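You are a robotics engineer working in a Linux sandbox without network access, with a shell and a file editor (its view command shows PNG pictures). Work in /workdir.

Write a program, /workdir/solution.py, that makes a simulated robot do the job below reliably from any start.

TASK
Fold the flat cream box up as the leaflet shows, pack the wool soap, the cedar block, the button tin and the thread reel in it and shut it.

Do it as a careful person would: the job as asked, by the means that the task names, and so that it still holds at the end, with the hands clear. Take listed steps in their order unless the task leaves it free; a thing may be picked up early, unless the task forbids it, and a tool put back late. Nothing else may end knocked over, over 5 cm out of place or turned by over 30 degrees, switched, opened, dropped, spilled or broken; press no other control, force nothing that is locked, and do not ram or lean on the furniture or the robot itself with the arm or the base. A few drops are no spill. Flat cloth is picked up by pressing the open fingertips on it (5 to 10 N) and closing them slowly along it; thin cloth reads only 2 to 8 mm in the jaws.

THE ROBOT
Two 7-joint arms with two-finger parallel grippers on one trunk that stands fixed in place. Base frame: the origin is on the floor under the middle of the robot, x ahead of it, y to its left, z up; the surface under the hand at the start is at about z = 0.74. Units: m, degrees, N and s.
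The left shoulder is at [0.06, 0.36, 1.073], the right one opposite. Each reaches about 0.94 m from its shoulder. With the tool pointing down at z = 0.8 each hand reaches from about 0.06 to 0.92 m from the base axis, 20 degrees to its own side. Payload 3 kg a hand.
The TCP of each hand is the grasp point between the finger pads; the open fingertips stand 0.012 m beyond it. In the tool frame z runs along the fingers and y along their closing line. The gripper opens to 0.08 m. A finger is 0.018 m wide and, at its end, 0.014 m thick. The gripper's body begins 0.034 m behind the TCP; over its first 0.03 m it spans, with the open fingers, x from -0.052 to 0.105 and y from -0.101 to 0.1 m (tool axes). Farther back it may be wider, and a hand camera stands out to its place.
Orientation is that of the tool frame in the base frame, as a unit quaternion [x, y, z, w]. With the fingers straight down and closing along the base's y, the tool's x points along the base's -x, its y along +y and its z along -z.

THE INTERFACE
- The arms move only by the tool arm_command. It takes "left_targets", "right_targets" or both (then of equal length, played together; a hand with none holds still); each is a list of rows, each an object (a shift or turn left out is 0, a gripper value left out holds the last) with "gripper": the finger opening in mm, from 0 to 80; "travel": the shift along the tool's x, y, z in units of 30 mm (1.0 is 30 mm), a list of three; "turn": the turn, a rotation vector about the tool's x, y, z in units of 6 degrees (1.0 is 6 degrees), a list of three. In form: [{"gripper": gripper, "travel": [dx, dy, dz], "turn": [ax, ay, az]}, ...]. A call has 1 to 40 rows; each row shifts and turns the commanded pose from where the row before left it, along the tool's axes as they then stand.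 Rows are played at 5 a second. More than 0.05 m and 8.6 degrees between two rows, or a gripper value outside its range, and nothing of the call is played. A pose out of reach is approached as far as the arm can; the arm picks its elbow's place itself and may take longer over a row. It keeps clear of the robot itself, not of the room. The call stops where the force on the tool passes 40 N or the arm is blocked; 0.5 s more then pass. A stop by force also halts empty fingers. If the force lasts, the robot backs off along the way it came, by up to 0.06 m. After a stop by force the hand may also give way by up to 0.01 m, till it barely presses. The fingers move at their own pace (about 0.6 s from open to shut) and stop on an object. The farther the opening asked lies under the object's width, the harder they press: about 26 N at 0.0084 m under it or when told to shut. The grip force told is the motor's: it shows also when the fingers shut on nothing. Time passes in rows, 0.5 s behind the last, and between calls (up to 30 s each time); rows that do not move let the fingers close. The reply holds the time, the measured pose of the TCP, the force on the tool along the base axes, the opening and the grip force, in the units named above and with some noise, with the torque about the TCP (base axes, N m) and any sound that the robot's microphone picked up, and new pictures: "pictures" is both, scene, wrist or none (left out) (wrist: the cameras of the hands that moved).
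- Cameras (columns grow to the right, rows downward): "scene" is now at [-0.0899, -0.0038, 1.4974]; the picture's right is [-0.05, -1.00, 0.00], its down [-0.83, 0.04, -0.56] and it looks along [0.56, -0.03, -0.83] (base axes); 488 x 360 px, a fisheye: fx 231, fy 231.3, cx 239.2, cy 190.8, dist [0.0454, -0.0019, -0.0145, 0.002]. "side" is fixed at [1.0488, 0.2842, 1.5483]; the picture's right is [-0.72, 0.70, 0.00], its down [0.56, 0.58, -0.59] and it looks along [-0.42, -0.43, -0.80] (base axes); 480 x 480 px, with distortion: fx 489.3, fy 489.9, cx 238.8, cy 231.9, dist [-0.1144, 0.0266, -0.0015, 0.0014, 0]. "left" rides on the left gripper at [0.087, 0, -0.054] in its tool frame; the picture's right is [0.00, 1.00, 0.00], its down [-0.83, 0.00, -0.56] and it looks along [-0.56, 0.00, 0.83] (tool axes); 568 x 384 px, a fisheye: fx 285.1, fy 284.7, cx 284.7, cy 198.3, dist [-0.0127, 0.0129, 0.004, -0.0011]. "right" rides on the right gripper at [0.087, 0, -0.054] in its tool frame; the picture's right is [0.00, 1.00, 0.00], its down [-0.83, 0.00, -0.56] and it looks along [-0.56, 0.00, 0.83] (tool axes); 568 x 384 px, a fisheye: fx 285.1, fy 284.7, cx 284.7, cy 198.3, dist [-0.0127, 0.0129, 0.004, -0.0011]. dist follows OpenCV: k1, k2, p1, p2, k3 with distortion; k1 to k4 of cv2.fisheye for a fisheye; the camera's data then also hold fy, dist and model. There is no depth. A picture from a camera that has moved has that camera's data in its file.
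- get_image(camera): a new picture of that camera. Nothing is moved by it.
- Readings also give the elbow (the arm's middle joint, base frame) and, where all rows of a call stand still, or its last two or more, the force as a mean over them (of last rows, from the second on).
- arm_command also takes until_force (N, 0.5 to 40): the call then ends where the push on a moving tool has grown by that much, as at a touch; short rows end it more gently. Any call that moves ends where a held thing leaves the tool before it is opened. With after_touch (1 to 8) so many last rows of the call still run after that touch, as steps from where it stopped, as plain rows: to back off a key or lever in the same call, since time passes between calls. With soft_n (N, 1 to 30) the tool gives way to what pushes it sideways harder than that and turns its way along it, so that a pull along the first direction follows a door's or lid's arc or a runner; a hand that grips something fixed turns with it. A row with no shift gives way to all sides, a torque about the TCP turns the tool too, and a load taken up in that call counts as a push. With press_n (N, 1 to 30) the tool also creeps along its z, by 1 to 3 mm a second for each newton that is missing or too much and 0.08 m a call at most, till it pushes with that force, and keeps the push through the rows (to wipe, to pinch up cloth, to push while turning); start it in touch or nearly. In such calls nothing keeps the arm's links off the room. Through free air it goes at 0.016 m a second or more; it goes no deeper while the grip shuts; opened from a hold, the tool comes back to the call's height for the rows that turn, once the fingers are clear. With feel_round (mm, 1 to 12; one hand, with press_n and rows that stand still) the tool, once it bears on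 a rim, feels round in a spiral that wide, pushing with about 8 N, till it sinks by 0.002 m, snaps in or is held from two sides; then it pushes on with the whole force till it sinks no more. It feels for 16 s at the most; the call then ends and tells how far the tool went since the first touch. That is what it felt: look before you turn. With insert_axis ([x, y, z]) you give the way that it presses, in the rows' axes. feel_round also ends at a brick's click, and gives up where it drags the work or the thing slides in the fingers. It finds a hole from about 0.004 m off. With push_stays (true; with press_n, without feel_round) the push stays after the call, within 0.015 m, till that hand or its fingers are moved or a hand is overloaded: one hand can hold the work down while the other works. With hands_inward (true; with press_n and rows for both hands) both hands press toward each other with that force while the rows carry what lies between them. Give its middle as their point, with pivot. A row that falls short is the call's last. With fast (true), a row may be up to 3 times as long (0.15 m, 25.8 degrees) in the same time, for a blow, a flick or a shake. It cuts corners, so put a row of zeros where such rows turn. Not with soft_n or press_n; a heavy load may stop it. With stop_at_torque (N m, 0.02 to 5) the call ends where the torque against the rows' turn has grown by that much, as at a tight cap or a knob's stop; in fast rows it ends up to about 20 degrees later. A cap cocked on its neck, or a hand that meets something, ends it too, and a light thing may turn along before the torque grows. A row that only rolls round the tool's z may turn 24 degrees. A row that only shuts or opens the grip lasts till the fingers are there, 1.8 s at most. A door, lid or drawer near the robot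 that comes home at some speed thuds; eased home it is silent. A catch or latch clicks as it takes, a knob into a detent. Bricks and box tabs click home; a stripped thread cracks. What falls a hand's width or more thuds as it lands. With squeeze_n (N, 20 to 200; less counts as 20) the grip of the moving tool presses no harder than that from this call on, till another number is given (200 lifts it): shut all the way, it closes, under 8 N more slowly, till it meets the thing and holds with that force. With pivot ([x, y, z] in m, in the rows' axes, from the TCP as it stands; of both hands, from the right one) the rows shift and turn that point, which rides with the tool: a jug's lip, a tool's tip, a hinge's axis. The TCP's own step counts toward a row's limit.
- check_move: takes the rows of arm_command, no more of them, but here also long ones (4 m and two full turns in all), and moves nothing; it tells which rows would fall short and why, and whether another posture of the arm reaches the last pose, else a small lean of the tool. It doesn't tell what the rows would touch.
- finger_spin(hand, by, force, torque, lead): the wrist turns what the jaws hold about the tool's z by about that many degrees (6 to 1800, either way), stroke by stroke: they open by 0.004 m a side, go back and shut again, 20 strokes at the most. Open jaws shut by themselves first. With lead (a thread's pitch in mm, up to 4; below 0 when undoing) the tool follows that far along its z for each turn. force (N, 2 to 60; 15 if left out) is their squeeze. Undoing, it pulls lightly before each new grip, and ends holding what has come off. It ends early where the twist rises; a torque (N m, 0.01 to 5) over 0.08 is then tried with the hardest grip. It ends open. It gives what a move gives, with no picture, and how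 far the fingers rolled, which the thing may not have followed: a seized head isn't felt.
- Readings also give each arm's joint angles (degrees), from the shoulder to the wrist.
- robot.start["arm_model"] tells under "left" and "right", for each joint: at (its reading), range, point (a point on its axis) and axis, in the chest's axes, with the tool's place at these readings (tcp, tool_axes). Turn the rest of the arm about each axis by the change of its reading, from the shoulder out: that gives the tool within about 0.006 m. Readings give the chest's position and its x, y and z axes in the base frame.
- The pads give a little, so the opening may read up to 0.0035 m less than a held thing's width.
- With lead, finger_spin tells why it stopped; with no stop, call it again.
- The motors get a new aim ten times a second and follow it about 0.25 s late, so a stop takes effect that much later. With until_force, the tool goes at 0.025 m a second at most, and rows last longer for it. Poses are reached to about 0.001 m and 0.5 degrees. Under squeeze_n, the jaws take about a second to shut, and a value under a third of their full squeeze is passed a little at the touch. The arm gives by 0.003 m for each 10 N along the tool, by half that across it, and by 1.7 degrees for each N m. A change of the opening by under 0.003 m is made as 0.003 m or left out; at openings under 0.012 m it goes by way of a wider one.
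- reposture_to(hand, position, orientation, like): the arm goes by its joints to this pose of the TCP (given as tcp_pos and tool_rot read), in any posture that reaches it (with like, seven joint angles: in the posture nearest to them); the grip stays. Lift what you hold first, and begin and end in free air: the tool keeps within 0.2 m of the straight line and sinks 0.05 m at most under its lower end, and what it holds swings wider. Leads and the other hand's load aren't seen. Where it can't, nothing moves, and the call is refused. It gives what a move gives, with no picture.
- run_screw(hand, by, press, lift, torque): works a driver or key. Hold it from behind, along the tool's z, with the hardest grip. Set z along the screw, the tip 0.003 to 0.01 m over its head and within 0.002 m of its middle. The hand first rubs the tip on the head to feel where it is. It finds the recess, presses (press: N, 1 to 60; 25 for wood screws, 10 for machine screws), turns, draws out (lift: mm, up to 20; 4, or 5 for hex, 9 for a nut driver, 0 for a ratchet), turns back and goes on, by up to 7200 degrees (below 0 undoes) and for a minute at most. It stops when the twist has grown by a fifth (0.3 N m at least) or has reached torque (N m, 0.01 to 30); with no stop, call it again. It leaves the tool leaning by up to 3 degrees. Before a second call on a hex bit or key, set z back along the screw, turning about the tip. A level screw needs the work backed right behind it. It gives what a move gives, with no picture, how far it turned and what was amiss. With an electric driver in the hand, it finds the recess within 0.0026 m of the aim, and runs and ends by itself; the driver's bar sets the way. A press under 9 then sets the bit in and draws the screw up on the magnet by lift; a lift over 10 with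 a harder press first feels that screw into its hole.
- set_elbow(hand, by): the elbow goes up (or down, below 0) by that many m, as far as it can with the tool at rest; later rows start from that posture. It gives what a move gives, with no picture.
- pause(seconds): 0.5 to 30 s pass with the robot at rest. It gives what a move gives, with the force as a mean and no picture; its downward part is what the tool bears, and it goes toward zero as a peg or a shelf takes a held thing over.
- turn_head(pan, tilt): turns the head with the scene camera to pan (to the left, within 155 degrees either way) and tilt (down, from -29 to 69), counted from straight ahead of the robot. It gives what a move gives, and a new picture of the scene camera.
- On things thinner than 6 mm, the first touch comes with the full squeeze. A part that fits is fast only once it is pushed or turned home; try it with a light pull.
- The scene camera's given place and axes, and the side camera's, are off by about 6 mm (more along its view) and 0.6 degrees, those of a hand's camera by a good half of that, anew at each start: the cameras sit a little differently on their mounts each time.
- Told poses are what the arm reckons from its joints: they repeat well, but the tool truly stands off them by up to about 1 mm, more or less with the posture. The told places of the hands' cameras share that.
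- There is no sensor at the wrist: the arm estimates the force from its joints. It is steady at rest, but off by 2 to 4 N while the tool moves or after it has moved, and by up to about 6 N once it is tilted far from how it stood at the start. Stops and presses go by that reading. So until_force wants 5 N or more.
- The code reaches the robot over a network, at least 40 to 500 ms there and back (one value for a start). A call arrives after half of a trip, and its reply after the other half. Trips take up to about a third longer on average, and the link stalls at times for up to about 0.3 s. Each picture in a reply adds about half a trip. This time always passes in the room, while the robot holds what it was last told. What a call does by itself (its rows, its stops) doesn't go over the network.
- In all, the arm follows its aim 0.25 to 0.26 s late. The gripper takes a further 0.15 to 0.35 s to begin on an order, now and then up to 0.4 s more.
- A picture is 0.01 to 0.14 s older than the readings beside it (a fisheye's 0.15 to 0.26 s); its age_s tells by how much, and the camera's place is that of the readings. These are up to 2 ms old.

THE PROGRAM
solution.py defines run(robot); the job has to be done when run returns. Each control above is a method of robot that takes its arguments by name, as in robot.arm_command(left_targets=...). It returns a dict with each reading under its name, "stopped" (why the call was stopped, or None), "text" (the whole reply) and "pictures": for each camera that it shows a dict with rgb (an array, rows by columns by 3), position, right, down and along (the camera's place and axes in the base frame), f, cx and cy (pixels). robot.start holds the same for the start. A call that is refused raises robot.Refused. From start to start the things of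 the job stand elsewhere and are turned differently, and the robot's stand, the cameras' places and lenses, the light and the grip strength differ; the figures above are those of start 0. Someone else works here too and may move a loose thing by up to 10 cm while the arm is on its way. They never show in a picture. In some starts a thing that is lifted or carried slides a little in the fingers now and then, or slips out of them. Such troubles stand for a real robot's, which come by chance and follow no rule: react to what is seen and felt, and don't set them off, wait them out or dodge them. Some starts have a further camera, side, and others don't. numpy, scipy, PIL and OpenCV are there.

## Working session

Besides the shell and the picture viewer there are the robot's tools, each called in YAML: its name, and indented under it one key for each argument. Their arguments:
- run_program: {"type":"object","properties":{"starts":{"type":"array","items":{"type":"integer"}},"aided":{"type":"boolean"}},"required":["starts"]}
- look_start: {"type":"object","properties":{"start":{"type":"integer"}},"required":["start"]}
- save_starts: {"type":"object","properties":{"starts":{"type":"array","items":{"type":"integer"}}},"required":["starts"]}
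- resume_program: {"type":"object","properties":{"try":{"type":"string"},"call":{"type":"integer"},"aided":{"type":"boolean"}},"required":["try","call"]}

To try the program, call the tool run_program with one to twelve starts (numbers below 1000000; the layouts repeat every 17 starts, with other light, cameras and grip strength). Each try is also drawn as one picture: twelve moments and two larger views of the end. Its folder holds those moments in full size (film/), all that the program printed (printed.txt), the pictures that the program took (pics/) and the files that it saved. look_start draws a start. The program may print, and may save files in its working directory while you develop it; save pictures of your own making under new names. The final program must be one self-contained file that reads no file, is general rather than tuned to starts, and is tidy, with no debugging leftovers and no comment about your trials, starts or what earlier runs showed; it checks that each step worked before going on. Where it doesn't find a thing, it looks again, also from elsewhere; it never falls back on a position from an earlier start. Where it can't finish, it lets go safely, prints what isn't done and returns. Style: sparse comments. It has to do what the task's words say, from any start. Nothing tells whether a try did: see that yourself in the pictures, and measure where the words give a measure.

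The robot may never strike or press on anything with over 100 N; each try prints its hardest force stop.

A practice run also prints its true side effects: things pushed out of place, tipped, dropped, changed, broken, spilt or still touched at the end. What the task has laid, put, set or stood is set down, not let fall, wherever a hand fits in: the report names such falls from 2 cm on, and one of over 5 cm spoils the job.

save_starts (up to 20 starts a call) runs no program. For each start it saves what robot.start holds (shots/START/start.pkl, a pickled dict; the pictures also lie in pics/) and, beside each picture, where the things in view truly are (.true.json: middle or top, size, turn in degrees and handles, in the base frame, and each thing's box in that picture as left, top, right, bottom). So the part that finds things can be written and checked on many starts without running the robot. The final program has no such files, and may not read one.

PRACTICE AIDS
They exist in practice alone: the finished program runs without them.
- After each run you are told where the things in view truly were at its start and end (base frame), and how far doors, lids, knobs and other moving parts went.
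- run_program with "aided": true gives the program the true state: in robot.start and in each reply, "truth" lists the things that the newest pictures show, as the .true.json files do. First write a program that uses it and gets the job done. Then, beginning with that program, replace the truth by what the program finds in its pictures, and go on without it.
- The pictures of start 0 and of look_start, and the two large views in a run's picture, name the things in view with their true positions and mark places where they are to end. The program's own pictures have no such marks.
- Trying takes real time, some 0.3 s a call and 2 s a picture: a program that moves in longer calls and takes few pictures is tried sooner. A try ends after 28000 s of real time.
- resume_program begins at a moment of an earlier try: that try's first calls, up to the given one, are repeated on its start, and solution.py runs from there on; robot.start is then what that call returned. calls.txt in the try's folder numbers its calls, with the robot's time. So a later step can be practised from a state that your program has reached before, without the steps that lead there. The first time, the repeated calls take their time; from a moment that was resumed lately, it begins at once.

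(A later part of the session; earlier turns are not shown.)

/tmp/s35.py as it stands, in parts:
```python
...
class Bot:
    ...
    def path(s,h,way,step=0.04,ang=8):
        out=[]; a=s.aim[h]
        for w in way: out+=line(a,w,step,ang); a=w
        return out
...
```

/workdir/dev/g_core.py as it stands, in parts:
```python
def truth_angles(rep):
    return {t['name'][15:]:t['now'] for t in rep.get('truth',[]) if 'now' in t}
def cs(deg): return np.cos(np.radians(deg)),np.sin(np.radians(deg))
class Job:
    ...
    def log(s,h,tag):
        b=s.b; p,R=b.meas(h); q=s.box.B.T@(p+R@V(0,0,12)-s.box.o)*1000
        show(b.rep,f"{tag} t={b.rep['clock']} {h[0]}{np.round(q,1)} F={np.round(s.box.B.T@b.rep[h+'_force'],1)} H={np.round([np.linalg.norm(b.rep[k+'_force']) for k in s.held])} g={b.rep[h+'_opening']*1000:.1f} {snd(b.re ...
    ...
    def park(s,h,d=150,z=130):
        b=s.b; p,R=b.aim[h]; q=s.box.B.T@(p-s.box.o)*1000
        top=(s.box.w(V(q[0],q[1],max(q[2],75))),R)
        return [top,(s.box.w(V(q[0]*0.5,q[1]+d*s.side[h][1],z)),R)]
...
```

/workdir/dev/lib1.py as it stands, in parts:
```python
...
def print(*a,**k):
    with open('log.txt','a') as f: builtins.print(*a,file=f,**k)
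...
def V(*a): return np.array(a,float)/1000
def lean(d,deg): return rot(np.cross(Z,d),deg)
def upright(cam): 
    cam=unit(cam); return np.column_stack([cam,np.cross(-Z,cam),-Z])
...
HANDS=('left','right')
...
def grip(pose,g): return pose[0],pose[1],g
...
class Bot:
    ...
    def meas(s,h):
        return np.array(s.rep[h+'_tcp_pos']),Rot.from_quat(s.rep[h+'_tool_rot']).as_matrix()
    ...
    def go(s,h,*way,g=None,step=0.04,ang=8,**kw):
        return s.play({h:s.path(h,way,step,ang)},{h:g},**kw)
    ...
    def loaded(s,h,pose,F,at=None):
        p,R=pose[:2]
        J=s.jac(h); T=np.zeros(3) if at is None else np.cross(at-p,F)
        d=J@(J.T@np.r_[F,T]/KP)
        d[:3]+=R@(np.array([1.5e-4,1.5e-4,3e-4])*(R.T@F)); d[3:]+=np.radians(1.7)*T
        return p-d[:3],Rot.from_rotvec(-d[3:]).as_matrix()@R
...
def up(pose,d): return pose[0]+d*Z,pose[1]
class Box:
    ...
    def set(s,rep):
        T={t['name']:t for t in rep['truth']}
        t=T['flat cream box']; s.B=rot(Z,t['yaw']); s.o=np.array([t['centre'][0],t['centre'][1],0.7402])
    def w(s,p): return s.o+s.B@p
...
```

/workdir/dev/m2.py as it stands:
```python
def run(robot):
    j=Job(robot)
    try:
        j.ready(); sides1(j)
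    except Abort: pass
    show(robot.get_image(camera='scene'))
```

run_program:
  starts: [0]
  aided: true

```text
start 0: the program ran to its end; ended at 115 s after 75 calls; force stops 0; side effects: none; picture: runs/045_start0/film.png
truly, at the start (base frame, m): flat cream box middle [0.593, -0.021, 0.741], turned -175.0 degrees; wool soap middle [0.826, 0.025, 0.749], turned -48.0 degrees; flat cream box inside top [0.593, -0.022, 0.743], turned -175.0 degrees; cedar block middle [0.783, -0.215, 0.749], turned -140.0 degrees; button tin middle [0.395, -0.03, 0.749], turned 49.0 degrees; thread reel middle [0.446, -0.148, 0.75], turned 32.0 degrees; flat cream box right lid wing middle [0.518, -0.198, 0.741], turned to 0.0 degrees (shut 90.0, open 0.0); flat cream box lid flap middle [0.615, -0.264, 0.741], turned to 0.0 degrees (shut 90.0, open 0.0); box leaflet middle [0.661, -0.431, 0.873], turned -180.0 degrees; flat cream box lid middle [0.608, -0.187, 0.741], turned to -0.0 degrees (shut 90.0, open 0.0); flat cream box right back ear middle [0.501, -0.115, 0.741], turned to 0.0 degrees (shut 90.0, open 0.0); flat cream box back wall middle [0.601, -0.107, 0.741], turned to -0.0 degrees (shut 90.0, open 0.0); flat cream box inner wall middle [0.581, 0.11, 0.741], turned to 0.0 degrees (shut 90.0, open 0.0); flat cream box left lid wing middle [0.7, -0.182, 0.741], turned to 0.0 degrees (shut 90.0, open 0.0); flat cream box right side middle [0.492, -0.03, 0.741], turned to 0.0 degrees (shut 90.0, open 0.0); flat cream box wall top middle [0.583, 0.088, 0.741], turned to -0.0 degrees (shut 90.0, open 0.0)
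truly, at the end (base frame, m): flat cream box middle [0.595, -0.02, 0.742], turned -174.0 degrees; wool soap middle [0.826, 0.025, 0.749], turned -48.0 degrees; flat cream box inside top [0.595, -0.022, 0.743], turned -174.0 degrees; cedar block middle [0.783, -0.215, 0.749], turned -140.0 degrees; button tin middle [0.395, -0.03, 0.749], turned 49.0 degrees; thread reel middle [0.446, -0.148, 0.75], turned 32.0 degrees; flat cream box lid middle [0.612, -0.187, 0.742], turned to -0.0 degrees (shut 90.0, open 0.0); flat cream box left lid wing middle [0.703, -0.18, 0.742], turned to 0.0 degrees (shut 90.0, open 0.0); flat cream box back wall middle [0.604, -0.106, 0.742], turned to 0.0 degrees (shut 90.0, open 0.0); flat cream box left back ear middle [0.704, -0.095, 0.742], turned to 0.1 degrees (shut 90.0, open 0.0); flat cream box lid flap middle [0.62, -0.263, 0.741], turned to 0.0 degrees (shut 90.0, open 0.0); flat cream box inner wall middle [0.582, 0.111, 0.742], turned to -0.0 degrees (shut 90.0, open 0.0); flat cream box right lid wing middle [0.522, -0.199, 0.742], turned to 0.0 degrees (shut 90.0, open 0.0); flat cream box wall top middle [0.584, 0.088, 0.742], turned to -0.0 degrees (shut 90.0, open 0.0); flat cream box right back ear middle [0.504, -0.116, 0.742], turned to 0.1 degrees (shut 90.0, open 0.0); flat cream box left side middle [0.696, -0.01, 0.742], turned to 0.1 degrees (shut 90.0, open 0.0)
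truly, parts that move: flat cream box right lid wing turns from 90 (shut) to 0 (open) degrees: 0 at the start, 0 to 0 on the way, 0 at the end; flat cream box lid flap turns from 90 (shut) to 0 (open) degrees: 0 at the start, 0 to 0 on the way, 0 at the end; flat cream box lid turns from 90 (shut) to 0 (open) degrees: -0 at the start, -0 to -0 on the way, -0 at the end; flat cream box right back ear turns from 90 (shut) to 0 (open) degrees: 0 at the start, 0 to 0.1 on the way, 0.1 at the end; flat cream box back wall turns from 90 (shut) to 0 (open) degrees: -0 at the start, -0 to -0 on the way, 0 at the end; flat cream box inner wall turns from 90 (shut) to 0 (open) degrees: 0 at the start, 0 to 0 on the way, -0 at the end; flat cream box left lid wing turns from 90 (shut) to 0 (open) degrees: 0 at the start, 0 to 0 on the way, 0 at the end; flat cream box right side turns from 90 (shut) to 0 (open) degrees: 0 at the start, 0 to 8.4 on the way, 0.1 at the end
```

```bash
cd /workdir; cat $(ls -dt runs/*|head -1)/log.txt | cut -c1-200
```

```text
down ff=0.1 t=6.6 r[90.7 -0.1  1.9] F=[-2.2 -0.5  4.8] H=[] g=79.8  | box=[0.593, -0.021, 0.741] -175.0 t0
closed ff=0.6 t=8.0 r[86.1 -0.1  1.7] F=[1.2 1.7 7. ] H=[] g=69.3  | box=[0.593, -0.021, 0.741] -175.0 t0
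pressed ff=0.1 t=9.0 r[85.6 -0.2  1.5] F=[ 4.4  3.3 19.9] H=[] g=68.3  | box=[0.593, -0.021, 0.741] -175.0 t0
squeezed ff=7.4 t=10.3 r[85.2 -0.2  1.5] F=[ 3.7  3.2 19. ] H=[] g=68.3  | box=[0.593, -0.021, 0.741] -175.0 t0
lift 4 ff=7.1 t=11.3 r[85.6 -0.2  2.7] F=[ 2.1  3.6 18.3] H=[] g=67.9  | box=[0.593, -0.021, 0.741] -175.0 t0, Rside=2.6
lift 10 ff=6.3 t=12.3 r[85.2 -0.2  4.6] F=[ 1.9  2.  18. ] H=[] g=67.5  | box=[0.593, -0.021, 0.741] -175.0 t0, Rside=8.4
lift 18 ff=0.0 t=13.4 r[84.  -0.1  7.1] F=[ 0.8  1.5 17.6] H=[] g=64.8  | box=[0.593, -0.021, 0.741] -175.0 t0
more ff=0.1 t=14.7 r[83.2 -0.2  7.1] F=[-2.7  0.2 15.1] H=[] g=61.9  | box=[0.592, -0.021, 0.741] -175.0 t0
lift 26 ff=0.0 t=15.7 r[82.8 -0.2  9.8] F=[ 0.9 -0.2 12. ] H=[] g=61.2  | box=[0.592, -0.021, 0.741] -175.0 t0
more ff=0.1 t=16.6 r[82.8 -0.3  9.8] F=[ 0.6 -0.5 11.8] H=[] g=61.2  | box=[0.592, -0.021, 0.741] -175.0 t0
lift 34 ff=0.1 t=17.6 r[82.  -0.3 12.5] F=[ 0.9 -1.2 13.3] H=[] g=61.2  | box=[0.592, -0.021, 0.741] -175.0 t0
more ff=0.0 t=18.9 r[81.6 -0.  12.3] F=[-0.8 -1.7 13.3] H=[] g=57.0  | box=[0.591, -0.021, 0.741] -175.0 t0
rest ff=0.1 t=20.4 r[90.6 -0.6  4.1] F=[ 0.  -0.9  1.1] H=[] g=80.1  | box=[0.595, -0.021, 0.742] -175.0 t0
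closed ff=0.3 t=22.2 r[86.  -0.6  1.8] F=[ 1.7 -2.4  6.4] H=[] g=68.9  | box=[0.596, -0.021, 0.741] -175.0 t0
again ff=5.1 t=24.1 r[85.6 -0.8  1.6] F=[ 2.7 -2.1 17.7] H=[] g=67.2  | box=[0.596, -0.021, 0.741] -175.0 t0
up 6 ff=4.7 t=25.0 r[85.2 -0.4  3.5] F=[ 4.  -1.8 19.7] H=[] g=66.8  | box=[0.596, -0.021, 0.741] -175.0 t0, Rside=5.3
up 14 ff=0.0 t=25.8 r[84.4 -0.5  6. ] F=[ 0.4 -2.3 14.3] H=[] g=65.1  | box=[0.596, -0.021, 0.741] -175.0 t0
up 22 ff=0.1 t=26.6 r[83.7 -0.5  8.5] F=[ 2.4 -1.2 17. ] H=[] g=64.4  | box=[0.596, -0.021, 0.741] -175.0 t0
up 30 ff=0.1 t=27.4 r[83.1 -0.4 11.5] F=[ 0.5  0.4 16. ] H=[] g=64.4  | box=[0.596, -0.021, 0.741] -175.0 t0
up 38 ff=0.1 t=28.8 r[81.4 -0.4 13.9] F=[-1.2 -1.8 15. ] H=[] g=60.5  | box=[0.595, -0.021, 0.741] -175.0 t0
up 46 ff=0.1 t=29.6 r[80.1 -0.3 16.4] F=[ 2.6 -2.3 16.7] H=[] g=59.8  | box=[0.595, -0.021, 0.741] -175.0 t0
up 54 ff=0.1 t=30.9 r[77.4 -0.4 18.2] F=[ 2.3 -0.3 17.4] H=[] g=55.6  | box=[0.595, -0.021, 0.741] -175.0 t0
up 62 ff=0.0 t=31.7 r[77.2 -0.5 18.4] F=[ 3.9  0.7 17.4] H=[] g=55.3  | box=[0.595, -0.021, 0.741] -175.0 t0
up 70 ff=0.0 t=33.0 r[75.5 -0.4 17.5] F=[ 3.9  0.6 16.1] H=[] g=50.8  | box=[0.595, -0.021, 0.741] -175.0 t0
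up 78 ff=0.0 t=34.6 r[74.2 -0.6 16.2] F=[ 5.1 -1.6 16.3] H=[] g=47.3  | box=[0.594, -0.021, 0.741] -175.0 t0
on 44.3 22.9 ff=0.0 t=35.9 r[71.4 -0.7 15.1] F=[ 4.  -0.3 16.5] H=[] g=40.6  | box=[0.594, -0.021, 0.741] -175.0 t0
on 39.7 24.1 ff=0.1 t=37.2 r[68.8 -0.6 14.9] F=[ 3.  -1.  16.7] H=[] g=36.0  | box=[0.594, -0.021, 0.741] -175.0 t0
on 34.8 24.7 ff=0.1 t=38.5 r[65.8 -0.6 14.2] F=[ 1.8 -1.1 16.5] H=[] g=31.5  | box=[0.595, -0.021, 0.741] -175.0 t0
on 27.7 27.2 ff=0.1 t=39.9 r[63.  -0.2 13.6] F=[ 2.7 -2.8 14.1] H=[] g=23.8  | box=[0.594, -0.021, 0.741] -175.0 t0
on 23.4 27.3 ff=0.0 t=41.2 r[61.3 -0.8 12.3] F=[ 3.1 -1.2 15.2] H=[] g=18.9  | box=[0.594, -0.021, 0.741] -175.0 t0
on 19.2 25.8 ff=0.0 t=42.5 r[59.  -0.8 11.4] F=[ 1.5 -2.4 14.7] H=[] g=15.7  | box=[0.595, -0.021, 0.741] -175.0 t0
on 15.4 22.1 ff=0.1 t=43.8 r[57.5 -0.6  9.4] F=[ 2.3 -4.  14.8] H=[] g=11.5  | box=[0.595, -0.021, 0.741] -175.0 t0
over ff=0.2 t=54.5 r[57.3 -0.4  9.4] F=[ 2.1 -3.6 14.8] H=[] g=11.5  | box=[0.595, -0.021, 0.741] -175.0 t0
done ff=0.0 t=57.7 r[81.4 -0.1 59.8] F=[-0.8  0.1  0.5] H=[] g=62.3  | box=[0.599, -0.021, 0.742] -175.0 t0
down ff=0.0 t=61.1 r[-90.8   0.2   1.7] F=[2.6 0.4 6.9] H=[] g=79.8  | box=[0.599, -0.021, 0.741] -175.0 t0
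closed ff=0.4 t=62.5 r[-85.3   0.2   2. ] F=[-0.4  0.5  5.3] H=[] g=68.6  | box=[0.598, -0.021, 0.741] -175.0 t0
pressed ff=0.7 t=63.5 r[-85.3   0.2   1.8] F=[-0.6  1.4 16.3] H=[] g=68.6  | box=[0.598, -0.021, 0.741] -175.0 t0
squeezed ff=6.7 t=64.8 r[-85.1   0.2   1.8] F=[-0.4  1.1 16.5] H=[] g=68.3  | box=[0.598, -0.021, 0.741] -175.0 t0
lift 4 ff=7.1 t=65.9 r[-85.2   0.3   2.5] F=[-2.2  0.1 15.2] H=[] g=68.3  | box=[0.598, -0.021, 0.741] -175.0 t0, Lside=3.3
lift 10 ff=5.8 t=67.0 r[-85.2   0.2   4.6] F=[-0.4  0.1 18.6] H=[] g=68.3  | box=[0.598, -0.021, 0.741] -175.0 t0, Lside=8.7
lift 18 ff=0.0 t=68.0 r[-83.9   0.1   7.4] F=[-0.3  0.4 15.9] H=[] g=65.5  | box=[0.598, -0.021, 0.741] -175.0 t0
more ff=1.1 t=69.3 r[-83.   0.   7.] F=[ 1.2  1.  15.2] H=[] g=63.0  | box=[0.599, -0.021, 0.741] -175.0 t0
lift 26 ff=0.1 t=70.4 r[-82.6   0.1   9.8] F=[ 2.5  1.8 15.9] H=[] g=62.6  | box=[0.599, -0.021, 0.741] -175.0 t0
more ff=1.1 t=71.7 r[-82.1   0.    9.5] F=[ 3.4  2.  17. ] H=[] g=59.8  | box=[0.6, -0.021, 0.741] -175.0 t0
lift 34 ff=0.0 t=72.7 r[-81.1   0.1  12.2] F=[ 2.2  0.6 15.2] H=[] g=59.5  | box=[0.6, -0.021, 0.741] -175.0 t0
more ff=0.1 t=74.0 r[-80.7  -0.1  12.1] F=[ 3.2 -0.1 15.2] H=[] g=56.3  | box=[0.601, -0.021, 0.741] -175.0 t0
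rest ff=0.1 t=75.6 r[-90.    0.2   4.1] F=[-0.6 -0.7  0.8] H=[] g=79.8  | box=[0.598, -0.021, 0.742] -174.0 t0
closed ff=0.9 t=77.6 r[-85.8  -0.6   1.6] F=[-1.9 -0.7  3.6] H=[] g=68.9  | box=[0.597, -0.021, 0.741] -174.0 t0
again ff=6.9 t=79.3 r[-85.7  -0.7   1.4] F=[-2.3 -1.6 15.6] H=[] g=68.6  | box=[0.597, -0.021, 0.741] -174.0 t0
up 6 ff=7.1 t=80.1 r[-85.5  -0.5   3.6] F=[-3.2 -1.8 15.6] H=[] g=68.3  | box=[0.597, -0.021, 0.741] -174.0 t0, Lside=5.7
up 14 ff=0.0 t=80.9 r[-84.   -0.5   6.2] F=[-0.9 -2.6 14.4] H=[] g=65.5  | box=[0.598, -0.021, 0.741] -174.0 t0
up 22 ff=0.0 t=81.8 r[-83.7  -0.6   8.4] F=[-0.8  0.6 14.5] H=[] g=65.5  | box=[0.598, -0.021, 0.741] -174.0 t0
up 30 ff=0.0 t=83.1 r[-82.3  -0.8  11.3] F=[ 1.1  1.4 16.1] H=[] g=62.6  | box=[0.598, -0.02, 0.741] -174.0 t0
up 38 ff=0.0 t=83.9 r[-81.3  -0.8  14.1] F=[ 0.6  2.6 15.9] H=[] g=61.9  | box=[0.598, -0.02, 0.741] -174.0 t0
up 46 ff=0.0 t=85.2 r[-79.3  -0.9  16.2] F=[ 0.4 -0.2 15.3] H=[] g=58.4  | box=[0.598, -0.02, 0.741] -174.0 t0
up 54 ff=0.1 t=86.0 r[-77.9  -0.8  19. ] F=[-1.5 -1.1 13.9] H=[] g=57.7  | box=[0.598, -0.02, 0.741] -174.0 t0
up 62 ff=0.0 t=87.4 r[-76.5  -0.4  18.5] F=[-2.1 -1.6 13.6] H=[] g=53.9  | box=[0.599, -0.02, 0.741] -174.0 t0
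up 70 ff=0.2 t=88.2 r[-76.1  -0.4  18.3] F=[-5.1 -1.7 15. ] H=[] g=53.2  | box=[0.599, -0.02, 0.741] -174.0 t0
up 78 ff=0.1 t=89.5 r[-73.4  -1.   16.7] F=[-4.3 -0.5 16.6] H=[] g=47.9  | box=[0.599, -0.02, 0.741] -174.0 t0
on 44.3 22.9 ff=0.1 t=90.8 r[-70.6  -0.7  15.3] F=[-3.1 -0.1 16.1] H=[] g=40.6  | box=[0.599, -0.02, 0.741] -174.0 t0
on 39.7 24.1 ff=0.0 t=92.2 r[-69.1  -0.4  15.1] F=[-3.9 -0.2 14.8] H=[] g=36.0  | box=[0.6, -0.02, 0.741] -174.0 t0
on 34.8 24.7 ff=0.1 t=93.5 r[-66.3  -0.4  14.2] F=[-4.4  0.6 14.7] H=[] g=31.8  | box=[0.599, -0.021, 0.741] -174.0 t0
on 27.7 27.2 ff=0.2 t=94.8 r[-61.9  -0.6  13.6] F=[-2.6  2.  14.6] H=[] g=24.5  | box=[0.598, -0.021, 0.741] -174.0 t0
on 23.4 27.3 ff=0.1 t=96.1 r[-60.6  -0.4  12.8] F=[-3.6  1.4 14.3] H=[] g=19.9  | box=[0.599, -0.021, 0.741] -174.0 t0
on 19.2 25.8 ff=0.0 t=97.4 r[-59.2  -0.3  11.3] F=[-5.1  0.7 15.7] H=[] g=15.4  | box=[0.6, -0.021, 0.741] -174.0 t0
on 15.4 22.1 ff=0.1 t=98.8 r[-57.9  -0.4   9.1] F=[-4.4  0.7 17.6] H=[] g=11.2  | box=[0.6, -0.02, 0.741] -174.0 t0
over ff=0.1 t=109.4 r[-57.7  -0.5   9.1] F=[-4.   0.8 17.5] H=[] g=11.2  | box=[0.6, -0.02, 0.741] -174.0 t0
done ff=0.1 t=112.6 r[-81.   -0.4  59.2] F=[ 1.5  0.  -0.3] H=[] g=62.3  | box=[0.595, -0.02, 0.742] -174.0 t0
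 | box=[0.595, -0.02, 0.742] -174.0 t0
```

```bash
cd /workdir/dev; cat > g_one.py <<'EOF'
def wall_point(th,r):
    c,n=cs(th); return np.array([-r*c-1.5*n,1.5+r*n-1.5*c])
def onehand(s,h,cam,hinge,out,L,name,top,dwell=10,N=23,G0=69,SQ=4.6):
    b,box=s.b,s.box
    R0=upright(cam); sg=-np.sign(R0[:,1]@out); U=G0-L
    def pose(g,phi,N=N,z=3,gc=None,side=0):
        k=12*(phi>0); pin=hinge-out*(U+k)/1000+Z*z/1000
        P=box.pose(pin,lean(-out,phi)@R0,V(0,sg*(g/2+k),12))
        return (b.loaded(h,P,N*Z+side*(box.B@out),box.w(pin)) if N else P)+(g if gc is None else gc,)
    def solve(th,r,m=0):
        D=wall_point(th,r)-(U+12,3); d=np.hypot(*D)
        return np.sqrt(d*d-m*m)-12,np.degrees(np.arctan2(D[1],-D[0])-np.arcsin(m/d))
    def L_(t): s.log(h,'%s ff=%.1f'%(t,b.rep[h+'_finger_force']))
    P=pose(80,-2.3,0)
    b.go(h,up(P,0.08),up(P,0.012),g=80)
    b.go(h,pose(80,-2.3,4),step=0.005)
    b.go(h,pose(G0,-2.5,4))
    b.go(h,pose(G0,-2.3),step=0.004); L_('pressed')
    gc=G0-SQ; b.go(h,pose(G0,-2.3,gc=gc,side=3)); L_('squeezed')
    for ths in ((2,4,7,10),(13,16),(20,24),(28,32)):
        b.go(h,*[pose(*solve(th,L),gc=gc,side=3) for th in ths]); L_('lift %d'%ths[-1])
        if b.rep[h+'_finger_force']<1: return
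        if b.rep[h+'_finger_force']<8: gc-=3; b.go(h,grip(b.aim[h],gc)); L_('more')
    b.go(h,pose(G0,10,6,gc=gc),pose(80,8,4),pose(80,-2.3,0,6),pictures='wrist'); L_('rest')
    box.set(b.rep); t0=truth_angles(b.rep)[name]
    m=max(wall_point(t0,L)[1]-0.5,0); g0=solve(t0,L,m)[0]
    b.go(h,pose(80,-2.3,4),pose(g0,-2.5,4),step=0.005); L_('closed')
    b.go(h,pose(g0,-2.3),pose(g0,-2.3,gc=g0-4),step=0.004); L_('again')
    for th in np.arange(t0+6,82,8):
        g,phi=solve(th,L,np.interp(th,[55,80],[m,14]))
        b.go(h,pose(g,phi,gc=g-np.interp(th,[45,75],[4,1]))); L_('up %d'%th)
    for g,phi in [solve(th,L,mm) for th,mm in ((88,16),(96,17),(104,18))]+[solve(th,21) for th in np.linspace(115,top,4)]:
        b.go(h,pose(g,phi,gc=g-2)); L_('on %.1f %.1f'%(g,phi))
    b.rep=b.r.pause(seconds=dwell); L_('over')
    b.go(h,*[pose(x,min(phi+3,20),8) for x in np.arange(g+6,62,6)])
    b.go(h,pose(62,15,0,8),pose(62,0,0,60),pictures='wrist'); L_('done')
    box.set(b.rep)
def sides1(s,top=150):
    h=HANDS[int(s.box.o[1]<0)]
    for sx in (1,-1):
        onehand(s,h,s.side[h],V(81.3*sx,0,0),sx*X,38.2,('right' if sx>0 else 'left')+' side',top)
        s.b.go(h,up(s.b.aim[h],0.03))
    s.b.go(h,*s.park(h))
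EOF
cat lib1.py g_core.py g_front.py g_one.py m2.py > ../solution.py
```

```text
(no output)
```

run_program:
  starts: [0]
  aided: true

```text
start 0: the program ran to its end; ended at 42 s after 25 calls; force stops 0; side effects: none; picture: runs/046_start0/film.png
truly, at the start (base frame, m): flat cream box middle [0.593, -0.021, 0.741], turned -175.0 degrees; wool soap middle [0.826, 0.025, 0.749], turned -48.0 degrees; flat cream box inside top [0.593, -0.022, 0.743], turned -175.0 degrees; cedar block middle [0.783, -0.215, 0.749], turned -140.0 degrees; button tin middle [0.395, -0.03, 0.749], turned 49.0 degrees; thread reel middle [0.446, -0.148, 0.75], turned 32.0 degrees; flat cream box right lid wing middle [0.518, -0.198, 0.741], turned to 0.0 degrees (shut 90.0, open 0.0); flat cream box lid flap middle [0.615, -0.264, 0.741], turned to 0.0 degrees (shut 90.0, open 0.0); box leaflet middle [0.661, -0.431, 0.873], turned -180.0 degrees; flat cream box lid middle [0.608, -0.187, 0.741], turned to -0.0 degrees (shut 90.0, open 0.0); flat cream box right back ear middle [0.501, -0.115, 0.741], turned to 0.0 degrees (shut 90.0, open 0.0); flat cream box back wall middle [0.601, -0.107, 0.741], turned to -0.0 degrees (shut 90.0, open 0.0); flat cream box inner wall middle [0.581, 0.11, 0.741], turned to 0.0 degrees (shut 90.0, open 0.0); flat cream box left lid wing middle [0.7, -0.182, 0.741], turned to 0.0 degrees (shut 90.0, open 0.0); flat cream box right side middle [0.492, -0.03, 0.741], turned to 0.0 degrees (shut 90.0, open 0.0); flat cream box wall top middle [0.583, 0.088, 0.741], turned to -0.0 degrees (shut 90.0, open 0.0)
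truly, at the end (base frame, m): flat cream box middle [0.592, -0.022, 0.742], turned -175.0 degrees; wool soap middle [0.826, 0.025, 0.749], turned -48.0 degrees; flat cream box inside top [0.592, -0.023, 0.743], turned -175.0 degrees; cedar block middle [0.783, -0.215, 0.749], turned -140.0 degrees; button tin middle [0.395, -0.03, 0.749], turned 49.0 degrees; thread reel middle [0.446, -0.148, 0.75], turned 32.0 degrees; flat cream box lid middle [0.607, -0.188, 0.742], turned to -0.0 degrees (shut 90.0, open 0.0); flat cream box left lid wing middle [0.699, -0.182, 0.742], turned to 0.0 degrees (shut 90.0, open 0.0); flat cream box back wall middle [0.6, -0.108, 0.742], turned to 0.0 degrees (shut 90.0, open 0.0); flat cream box left back ear middle [0.7, -0.097, 0.744], turned to 0.0 degrees (shut 90.0, open 0.0); flat cream box lid flap middle [0.615, -0.264, 0.741], turned to 0.0 degrees (shut 90.0, open 0.0); flat cream box right lid wing middle [0.517, -0.199, 0.742], turned to 0.0 degrees (shut 90.0, open 0.0); flat cream box inner wall middle [0.579, 0.109, 0.742], turned to -0.0 degrees (shut 90.0, open 0.0); flat cream box right back ear middle [0.499, -0.116, 0.743], turned to 0.0 degrees (shut 90.0, open 0.0); flat cream box wall top middle [0.581, 0.087, 0.742], turned to -0.0 degrees (shut 90.0, open 0.0); flat cream box left side middle [0.692, -0.012, 0.744], turned to 6.6 degrees (shut 90.0, open 0.0)
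truly, parts that move: flat cream box right lid wing turns from 90 (shut) to 0 (open) degrees: 0 at the start, 0 to 0 on the way, 0 at the end; flat cream box lid flap turns from 90 (shut) to 0 (open) degrees: 0 at the start, 0 to 0 on the way, 0 at the end; flat cream box lid turns from 90 (shut) to 0 (open) degrees: -0 at the start, -0 to -0 on the way, -0 at the end; flat cream box right back ear turns from 90 (shut) to 0 (open) degrees: 0 at the start, 0 to 0 on the way, 0 at the end; flat cream box back wall turns from 90 (shut) to 0 (open) degrees: -0 at the start, -0 to -0 on the way, 0 at the end; flat cream box inner wall turns from 90 (shut) to 0 (open) degrees: 0 at the start, 0 to 0 on the way, -0 at the end; flat cream box left lid wing turns from 90 (shut) to 0 (open) degrees: 0 at the start, 0 to 0 on the way, 0 at the end; flat cream box right side turns from 90 (shut) to 0 (open) degrees: 0 at the start, 0 to 20.3 on the way, 5.9 at the end
```

```bash
cd /workdir; cat $(ls -dt runs/*|head -1)/log.txt | sed -e 's/H=\[\] //; s/box=\[//; s/, 0.74[0-9]\]//; s/ t0//' | cut -c1-200
```

```text
pressed ff=0.0 t=9.0 r[85.6 -0.5  1.7] F=[ 4.8  1.1 19.7] g=68.3  | 0.593, -0.021 -175.0
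squeezed ff=10.2 t=10.3 r[85.4 -0.6  1.7] F=[ 5.4  1.5 20. ] g=67.9  | 0.593, -0.021 -175.0
lift 10 ff=7.7 t=11.7 r[84.4 -0.7  4.5] F=[ 5.2  1.4 18.8] g=67.2  | 0.594, -0.021 -175.0, Rside=8.1
more ff=15.5 t=17.4 r[84.2 -0.8  4.4] F=[ 4.6  2.4 19.3] g=66.8  | 0.594, -0.021 -175.0, Rside=8.0
lift 16 ff=14.6 t=18.5 r[84.  -0.8  6.4] F=[ 5.3  1.9 16.9] g=66.5  | 0.594, -0.021 -175.0, Rside=12.9
lift 24 ff=12.3 t=19.5 r[83.4 -0.6  8.9] F=[ 4.6 -0.8 14.6] g=65.8  | 0.594, -0.021 -175.0, Rside=20.3
lift 32 ff=0.1 t=20.6 r[81.5 -0.6 11.7] F=[ 1.4 -1.8 15.5] g=60.5  | 0.593, -0.021 -175.0, Rside=5.9
pressed ff=0.8 t=27.5 r[-85.5  -0.    1.6] F=[ 0.   1.5 20.3] g=68.9  | 0.592, -0.021 -175.0, Rside=5.9
squeezed ff=10.2 t=28.8 r[-85.   -0.    1.6] F=[-1.7  1.7 21.6] g=67.9  | 0.592, -0.021 -175.0, Rside=5.9
lift 10 ff=9.0 t=30.2 r[-84.8  -0.    4.8] F=[-2.1  1.6 18.2] g=67.5  | 0.592, -0.021 -175.0, Lside=9.0, Rside=5.9
lift 16 ff=8.3 t=31.3 r[-84.3  -0.1   6.7] F=[-4.4 -0.7 15.3] g=67.2  | 0.592, -0.021 -175.0, Lside=14.1, Rside=5.9
lift 24 ff=7.0 t=32.3 r[-83.8  -0.1   9.1] F=[-2.  -0.4 17.1] g=66.5  | 0.592, -0.021 -175.0, Lside=20.3, Rside=5.9
more ff=11.6 t=37.9 r[-83.7  -0.1   9.3] F=[-1.5 -0.6 17. ] g=66.1  | 0.592, -0.021 -175.0, Lside=20.7, Rside=5.9
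lift 32 ff=0.1 t=39.0 r[-81.8  -0.1  11.8] F=[-0.6  0.7 15.7] g=60.9  | 0.593, -0.021 -175.0, Lside=6.6, Rside=5.9
 | 0.592, -0.022 -175.0, Lside=6.6
```

```bash
cd /workdir/dev; cat > m3.py <<'EOF'
def run(robot):
    j=Job(robot); b=j.b; h='right'
    B=j.box.B
    def L(tag):
        R=b.meas(h)[1]
        j.log(h,'%s phi=%.1f %s %s'%(tag,np.degrees(np.arcsin((B.T@R)[0,2])),b.rep[h+'_torque'],b.rep[h+'_finger_force']))
    L('start')
    for k in range(12):
        R=b.meas(h)[1]
        rep=robot.arm_command(right_targets=[{'turn':(R.T@(B@Y)*-0.55/6).tolist()}],pivot=(R.T@(B@V(-43,0,-18))).tolist(),pictures='wrist' if k%3==0 else 'none')
        b.rep=rep; L(k)
        if rep['stopped']: print(rep['text']); break
EOF
cat lib1.py g_core.py g_front.py g_one.py m3.py > ../solution.py
```

```text
(no output)
```

resume_program:
  try: "046_start0"
  call: 10
  aided: true

```text
start 0: the program ran to its end; ended at 30 s after 12 calls; force stops 0; side effects: care box is still touched; picture: runs/047_start0/film.png
truly, at the start (base frame, m): flat cream box middle [0.593, -0.021, 0.741], turned -175.0 degrees; wool soap middle [0.826, 0.025, 0.749], turned -48.0 degrees; flat cream box inside top [0.593, -0.022, 0.743], turned -175.0 degrees; cedar block middle [0.783, -0.215, 0.749], turned -140.0 degrees; button tin middle [0.395, -0.03, 0.749], turned 49.0 degrees; thread reel middle [0.446, -0.148, 0.75], turned 32.0 degrees; flat cream box right lid wing middle [0.518, -0.198, 0.741], turned to 0.0 degrees (shut 90.0, open 0.0); flat cream box lid flap middle [0.615, -0.264, 0.741], turned to 0.0 degrees (shut 90.0, open 0.0); box leaflet middle [0.661, -0.431, 0.873], turned -180.0 degrees; flat cream box lid middle [0.608, -0.187, 0.741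], turned to -0.0 degrees (shut 90.0, open 0.0); flat cream box right back ear middle [0.501, -0.115, 0.741], turned to 0.0 degrees (shut 90.0, open 0.0); flat cream box back wall middle [0.601, -0.107, 0.741], turned to -0.0 degrees (shut 90.0, open 0.0); flat cream box inner wall middle [0.581, 0.11, 0.741], turned to 0.0 degrees (shut 90.0, open 0.0); flat cream box left lid wing middle [0.7, -0.182, 0.741], turned to 0.0 degrees (shut 90.0, open 0.0); flat cream box right side middle [0.492, -0.03, 0.741], turned to 0.0 degrees (shut 90.0, open 0.0); flat cream box wall top middle [0.583, 0.088, 0.741], turned to -0.0 degrees (shut 90.0, open 0.0)
truly, at the end (base frame, m): flat cream box middle [0.594, -0.021, 0.741], turned -175.0 degrees; wool soap middle [0.826, 0.025, 0.749], turned -48.0 degrees; flat cream box inside top [0.594, -0.022, 0.743], turned -175.0 degrees; cedar block middle [0.783, -0.215, 0.749], turned -140.0 degrees; button tin middle [0.395, -0.03, 0.749], turned 49.0 degrees; thread reel middle [0.446, -0.148, 0.75], turned 32.0 degrees; flat cream box right side middle [0.493, -0.03, 0.745], turned to 11.3 degrees (shut 90.0, open 0.0); flat cream box right front ear middle [0.485, 0.057, 0.745], turned to 0.0 degrees (shut 90.0, open 0.0); flat cream box right back ear middle [0.502, -0.115, 0.745], turned to 0.0 degrees (shut 90.0, open 0.0); flat cream box front wall middle [0.586, 0.065, 0.742], turned to 0.0 degrees (shut 90.0, open 0.0); flat cream box back wall middle [0.602, -0.107, 0.742], turned to 0.0 degrees (shut 90.0, open 0.0); flat cream box wall top middle [0.584, 0.088, 0.742], turned to -0.0 degrees (shut 90.0, open 0.0); flat cream box inner wall middle [0.581, 0.11, 0.742], turned to -0.0 degrees (shut 90.0, open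 0.0); flat cream box right lid wing middle [0.518, -0.198, 0.742], turned to 0.0 degrees (shut 90.0, open 0.0); flat cream box left side middle [0.694, -0.011, 0.742], turned to 0.0 degrees (shut 90.0, open 0.0); flat cream box lid middle [0.609, -0.187, 0.742], turned to -0.0 degrees (shut 90.0, open 0.0)
truly, parts that move: flat cream box right lid wing turns from 90 (shut) to 0 (open) degrees: 0 at the start, 0 to 0 on the way, 0 at the end; flat cream box lid flap turns from 90 (shut) to 0 (open) degrees: 0 at the start, 0 to 0 on the way, 0 at the end; flat cream box lid turns from 90 (shut) to 0 (open) degrees: -0 at the start, -0 to -0 on the way, -0 at the end; flat cream box right back ear turns from 90 (shut) to 0 (open) degrees: 0 at the start, 0 to 0 on the way, 0 at the end; flat cream box back wall turns from 90 (shut) to 0 (open) degrees: -0 at the start, -0 to -0 on the way, 0 at the end; flat cream box inner wall turns from 90 (shut) to 0 (open) degrees: 0 at the start, 0 to 0 on the way, -0 at the end; flat cream box left lid wing turns from 90 (shut) to 0 (open) degrees: 0 at the start, 0 to 0 on the way, 0 at the end; flat cream box right side turns from 90 (shut) to 0 (open) degrees: 0 at the start, 0 to 30.9 on the way, 11.3 at the end
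```

```bash
cd /workdir; cat > dev/lg <<'EOF'
#!/bin/bash
d=${1:-$(ls -dt /workdir/runs/*|head -1)}
cat $d/log.txt | sed -e 's/H=\[\] //; s/box=\[//; s/, 0.74[0-9]\]//; s/ t0//' | cut -c1-${2:-220}
EOF
chmod +x dev/lg; dev/lg; python - <<'EOF'
import cv2,glob,os,numpy as np
run=sorted(glob.glob('/workdir/runs/*'),key=os.path.getmtime)[-1]
fs=sorted(glob.glob(run+'/pics/*right.png'))[1:]
cv2.imwrite('/workdir/view/m.png',np.hstack([cv2.resize(cv2.imread(f)[240:340,340:440],None,fx=4,fy=4,interpolation=cv2.INTER_CUBIC) for f in fs]))
EOF
```

```text
start phi=9.3 [-0.12, -0.99, -0.13] 12.6 t=19.5 r[84.2 -0.8  9.1] F=[ 4.6 -0.8 14.6] g=65.8  | 0.594, -0.021 -175.0, Rside=20.3
0 phi=9.9 [-0.09, -1.05, -0.08] 11.7 t=20.4 r[84.  -0.9  9.6] F=[ 4.4 -0.8 14.2] g=65.8  | 0.594, -0.021 -175.0, Rside=21.6
1 phi=10.3 [-0.19, -1.02, -0.05] 11.0 t=21.3 r[84.1 -0.9  9.9] F=[ 5.1 -0.4 15. ] g=65.5  | 0.595, -0.021 -175.0, Rside=22.5
2 phi=10.9 [-0.13, -1.05, -0.09] 10.8 t=22.1 r[83.9 -0.8 10.4] F=[ 2.5 -0.3 14.7] g=65.5  | 0.595, -0.021 -175.0, Rside=23.8
3 phi=11.4 [-0.07, -1.08, -0.13] 10.4 t=22.9 r[83.6 -0.8 10.9] F=[ 1.9 -0.7 14.7] g=65.1  | 0.595, -0.021 -175.0, Rside=24.8
4 phi=11.9 [-0.07, -1.13, -0.13] 10.0 t=23.8 r[83.4 -0.7 11.3] F=[ 2.4 -0.5 15. ] g=65.1  | 0.595, -0.021 -175.0, Rside=25.9
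5 phi=12.4 [-0.03, -0.95, -0.05] 9.2 t=24.6 r[83.5 -0.8 11.6] F=[ 2.  -0.6 15.5] g=64.8  | 0.595, -0.021 -175.0, Rside=27.0
6 phi=13.1 [-0.07, -0.88, -0.07] 9.0 t=25.4 r[83.4 -0.8 12.1] F=[ 1.7 -0.7 15.7] g=64.8  | 0.595, -0.021 -175.0, Rside=28.3
7 phi=13.7 [-0.07, -0.87, -0.04] 8.6 t=26.3 r[83.  -0.8 12.5] F=[ 0.6 -1.6 14.9] g=64.4  | 0.595, -0.021 -175.0, Rside=29.6
8 phi=14.2 [-0.06, -0.88, -0.02] 7.3 t=27.1 r[82.7 -0.7 13.1] F=[ 0.7 -1.1 14.7] g=64.0  | 0.595, -0.021 -175.0, Rside=30.9
9 phi=15.1 [-0.22, -0.71, 0.09] 0.2 t=28.0 r[82.1 -0.7 13.2] F=[-1.6 -2.4 13.3] g=60.9  | 0.594, -0.021 -175.0, Rside=11.3
10 phi=15.5 [-0.15, -0.77, 0.03] 0.1 t=28.9 r[81.9 -0.6 13.3] F=[-1.1 -1.6 14.1] g=60.5  | 0.594, -0.021 -175.0, Rside=11.3
11 phi=16.0 [-0.1, -0.74, -0.01] 0.1 t=29.7 r[81.8 -0.6 13.8] F=[-1.2 -1.8 14.1] g=60.9  | 0.594, -0.021 -175.0, Rside=11.3
```

View /workdir/view/m.png

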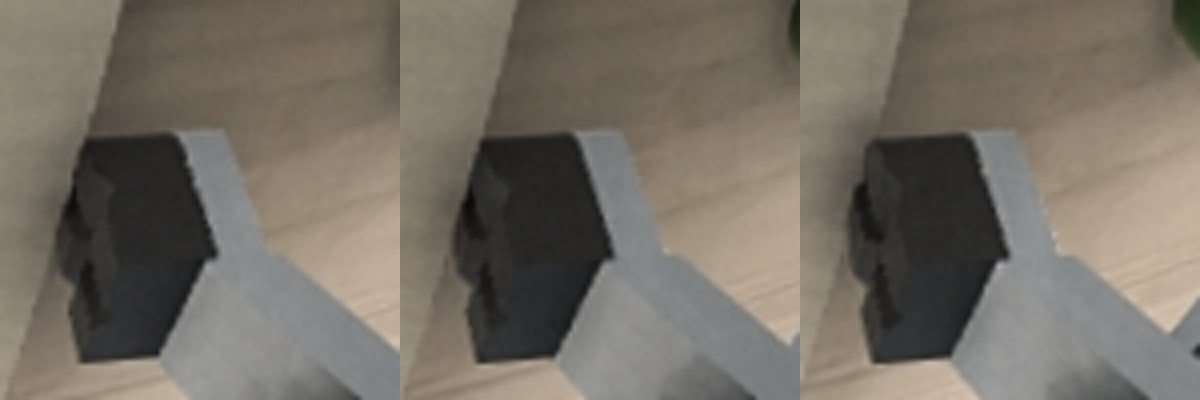

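```bash
cd /workdir/dev; python - <<'EOF'
s=open('g_one.py').read()
a=s.index("    for ths in ((2,4,7,10)"); e=s.index("    b.go(h,pose(G0,10,6")
s=s[:a]+'''    b.go(h,*[pose(*solve(th,L),gc=gc,side=3) for th in np.arange(2,31,2)]); L_('lift')
'''+s[e:]
s=s.replace("pin=hinge-out*(U+k)/1000+Z*z/1000","pin=hinge-out*(U+k)/1000+Z*(z-0.5-0.06*max(phi,0)*(N>10))/1000")
open('g_one.py','w').write(s)
EOF
cat lib1.py g_core.py g_front.py g_one.py m2.py > ../solution.py
```

```text
(no output)
```

run_program:
  starts: [0]
  aided: true

```text
start 0: the program ran to its end; ended at 107 s after 62 calls; force stops 0; side effects: none; picture: runs/048_start0/film.png
truly, at the start (base frame, m): flat cream box middle [0.593, -0.021, 0.741], turned -175.0 degrees; wool soap middle [0.826, 0.025, 0.749], turned -48.0 degrees; flat cream box inside top [0.593, -0.022, 0.743], turned -175.0 degrees; cedar block middle [0.783, -0.215, 0.749], turned -140.0 degrees; button tin middle [0.395, -0.03, 0.749], turned 49.0 degrees; thread reel middle [0.446, -0.148, 0.75], turned 32.0 degrees; flat cream box right lid wing middle [0.518, -0.198, 0.741], turned to 0.0 degrees (shut 90.0, open 0.0); flat cream box lid flap middle [0.615, -0.264, 0.741], turned to 0.0 degrees (shut 90.0, open 0.0); box leaflet middle [0.661, -0.431, 0.873], turned -180.0 degrees; flat cream box lid middle [0.608, -0.187, 0.741], turned to -0.0 degrees (shut 90.0, open 0.0); flat cream box right back ear middle [0.501, -0.115, 0.741], turned to 0.0 degrees (shut 90.0, open 0.0); flat cream box back wall middle [0.601, -0.107, 0.741], turned to -0.0 degrees (shut 90.0, open 0.0); flat cream box inner wall middle [0.581, 0.11, 0.741], turned to 0.0 degrees (shut 90.0, open 0.0); flat cream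 box left lid wing middle [0.7, -0.182, 0.741], turned to 0.0 degrees (shut 90.0, open 0.0); flat cream box right side middle [0.492, -0.03, 0.741], turned to 0.0 degrees (shut 90.0, open 0.0); flat cream box wall top middle [0.583, 0.088, 0.741], turned to -0.0 degrees (shut 90.0, open 0.0)
truly, at the end (base frame, m): flat cream box middle [0.573, -0.026, 0.742], turned -172.0 degrees; wool soap middle [0.826, 0.025, 0.749], turned -48.0 degrees; flat cream box inside top [0.574, -0.028, 0.743], turned -172.0 degrees; cedar block middle [0.783, -0.215, 0.749], turned -140.0 degrees; button tin middle [0.395, -0.03, 0.749], turned 49.0 degrees; thread reel middle [0.446, -0.148, 0.75], turned 32.0 degrees; flat cream box left lid wing middle [0.688, -0.181, 0.742], turned to 0.0 degrees (shut 90.0, open 0.0); flat cream box lid middle [0.597, -0.191, 0.742], turned to -0.0 degrees (shut 90.0, open 0.0); flat cream box left back ear middle [0.683, -0.097, 0.751], turned to 0.1 degrees (shut 90.0, open 0.0); flat cream box back wall middle [0.586, -0.111, 0.742], turned to -0.0 degrees (shut 90.0, open 0.0); flat cream box lid flap middle [0.608, -0.267, 0.741], turned to 0.0 degrees (shut 90.0, open 0.0); flat cream box inner wall middle [0.555, 0.105, 0.742], turned to -0.0 degrees (shut 90.0, open 0.0); flat cream box right lid wing middle [0.507, -0.207, 0.742], turned to 0.0 degrees (shut 90.0, open 0.0); flat cream box left side middle [0.671, -0.012, 0.751], turned to 28.3 degrees (shut 90.0, open 0.0); flat cream box wall top middle [0.558, 0.082, 0.742], turned to -0.0 degrees (shut 90.0, open 0.0); flat cream box right back ear middle [0.486, -0.125, 0.744], turned to 0.0 degrees (shut 90.0, open 0.0)
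truly, parts that move: flat cream box right lid wing turns from 90 (shut) to 0 (open) degrees: 0 at the start, 0 to 0 on the way, 0 at the end; flat cream box lid flap turns from 90 (shut) to 0 (open) degrees: 0 at the start, 0 to 0 on the way, 0 at the end; flat cream box lid turns from 90 (shut) to 0 (open) degrees: -0 at the start, -0 to -0 on the way, -0 at the end; flat cream box right back ear turns from 90 (shut) to 0 (open) degrees: 0 at the start, 0 to 0 on the way, 0 at the end; flat cream box back wall turns from 90 (shut) to 0 (open) degrees: -0 at the start, -0 to -0 on the way, -0 at the end; flat cream box inner wall turns from 90 (shut) to 0 (open) degrees: 0 at the start, 0 to 0 on the way, -0 at the end; flat cream box left lid wing turns from 90 (shut) to 0 (open) degrees: 0 at the start, 0 to 0 on the way, 0 at the end; flat cream box right side turns from 90 (shut) to 0 (open) degrees: 0 at the start, 0 to 25.4 on the way, 6.5 at the end
```

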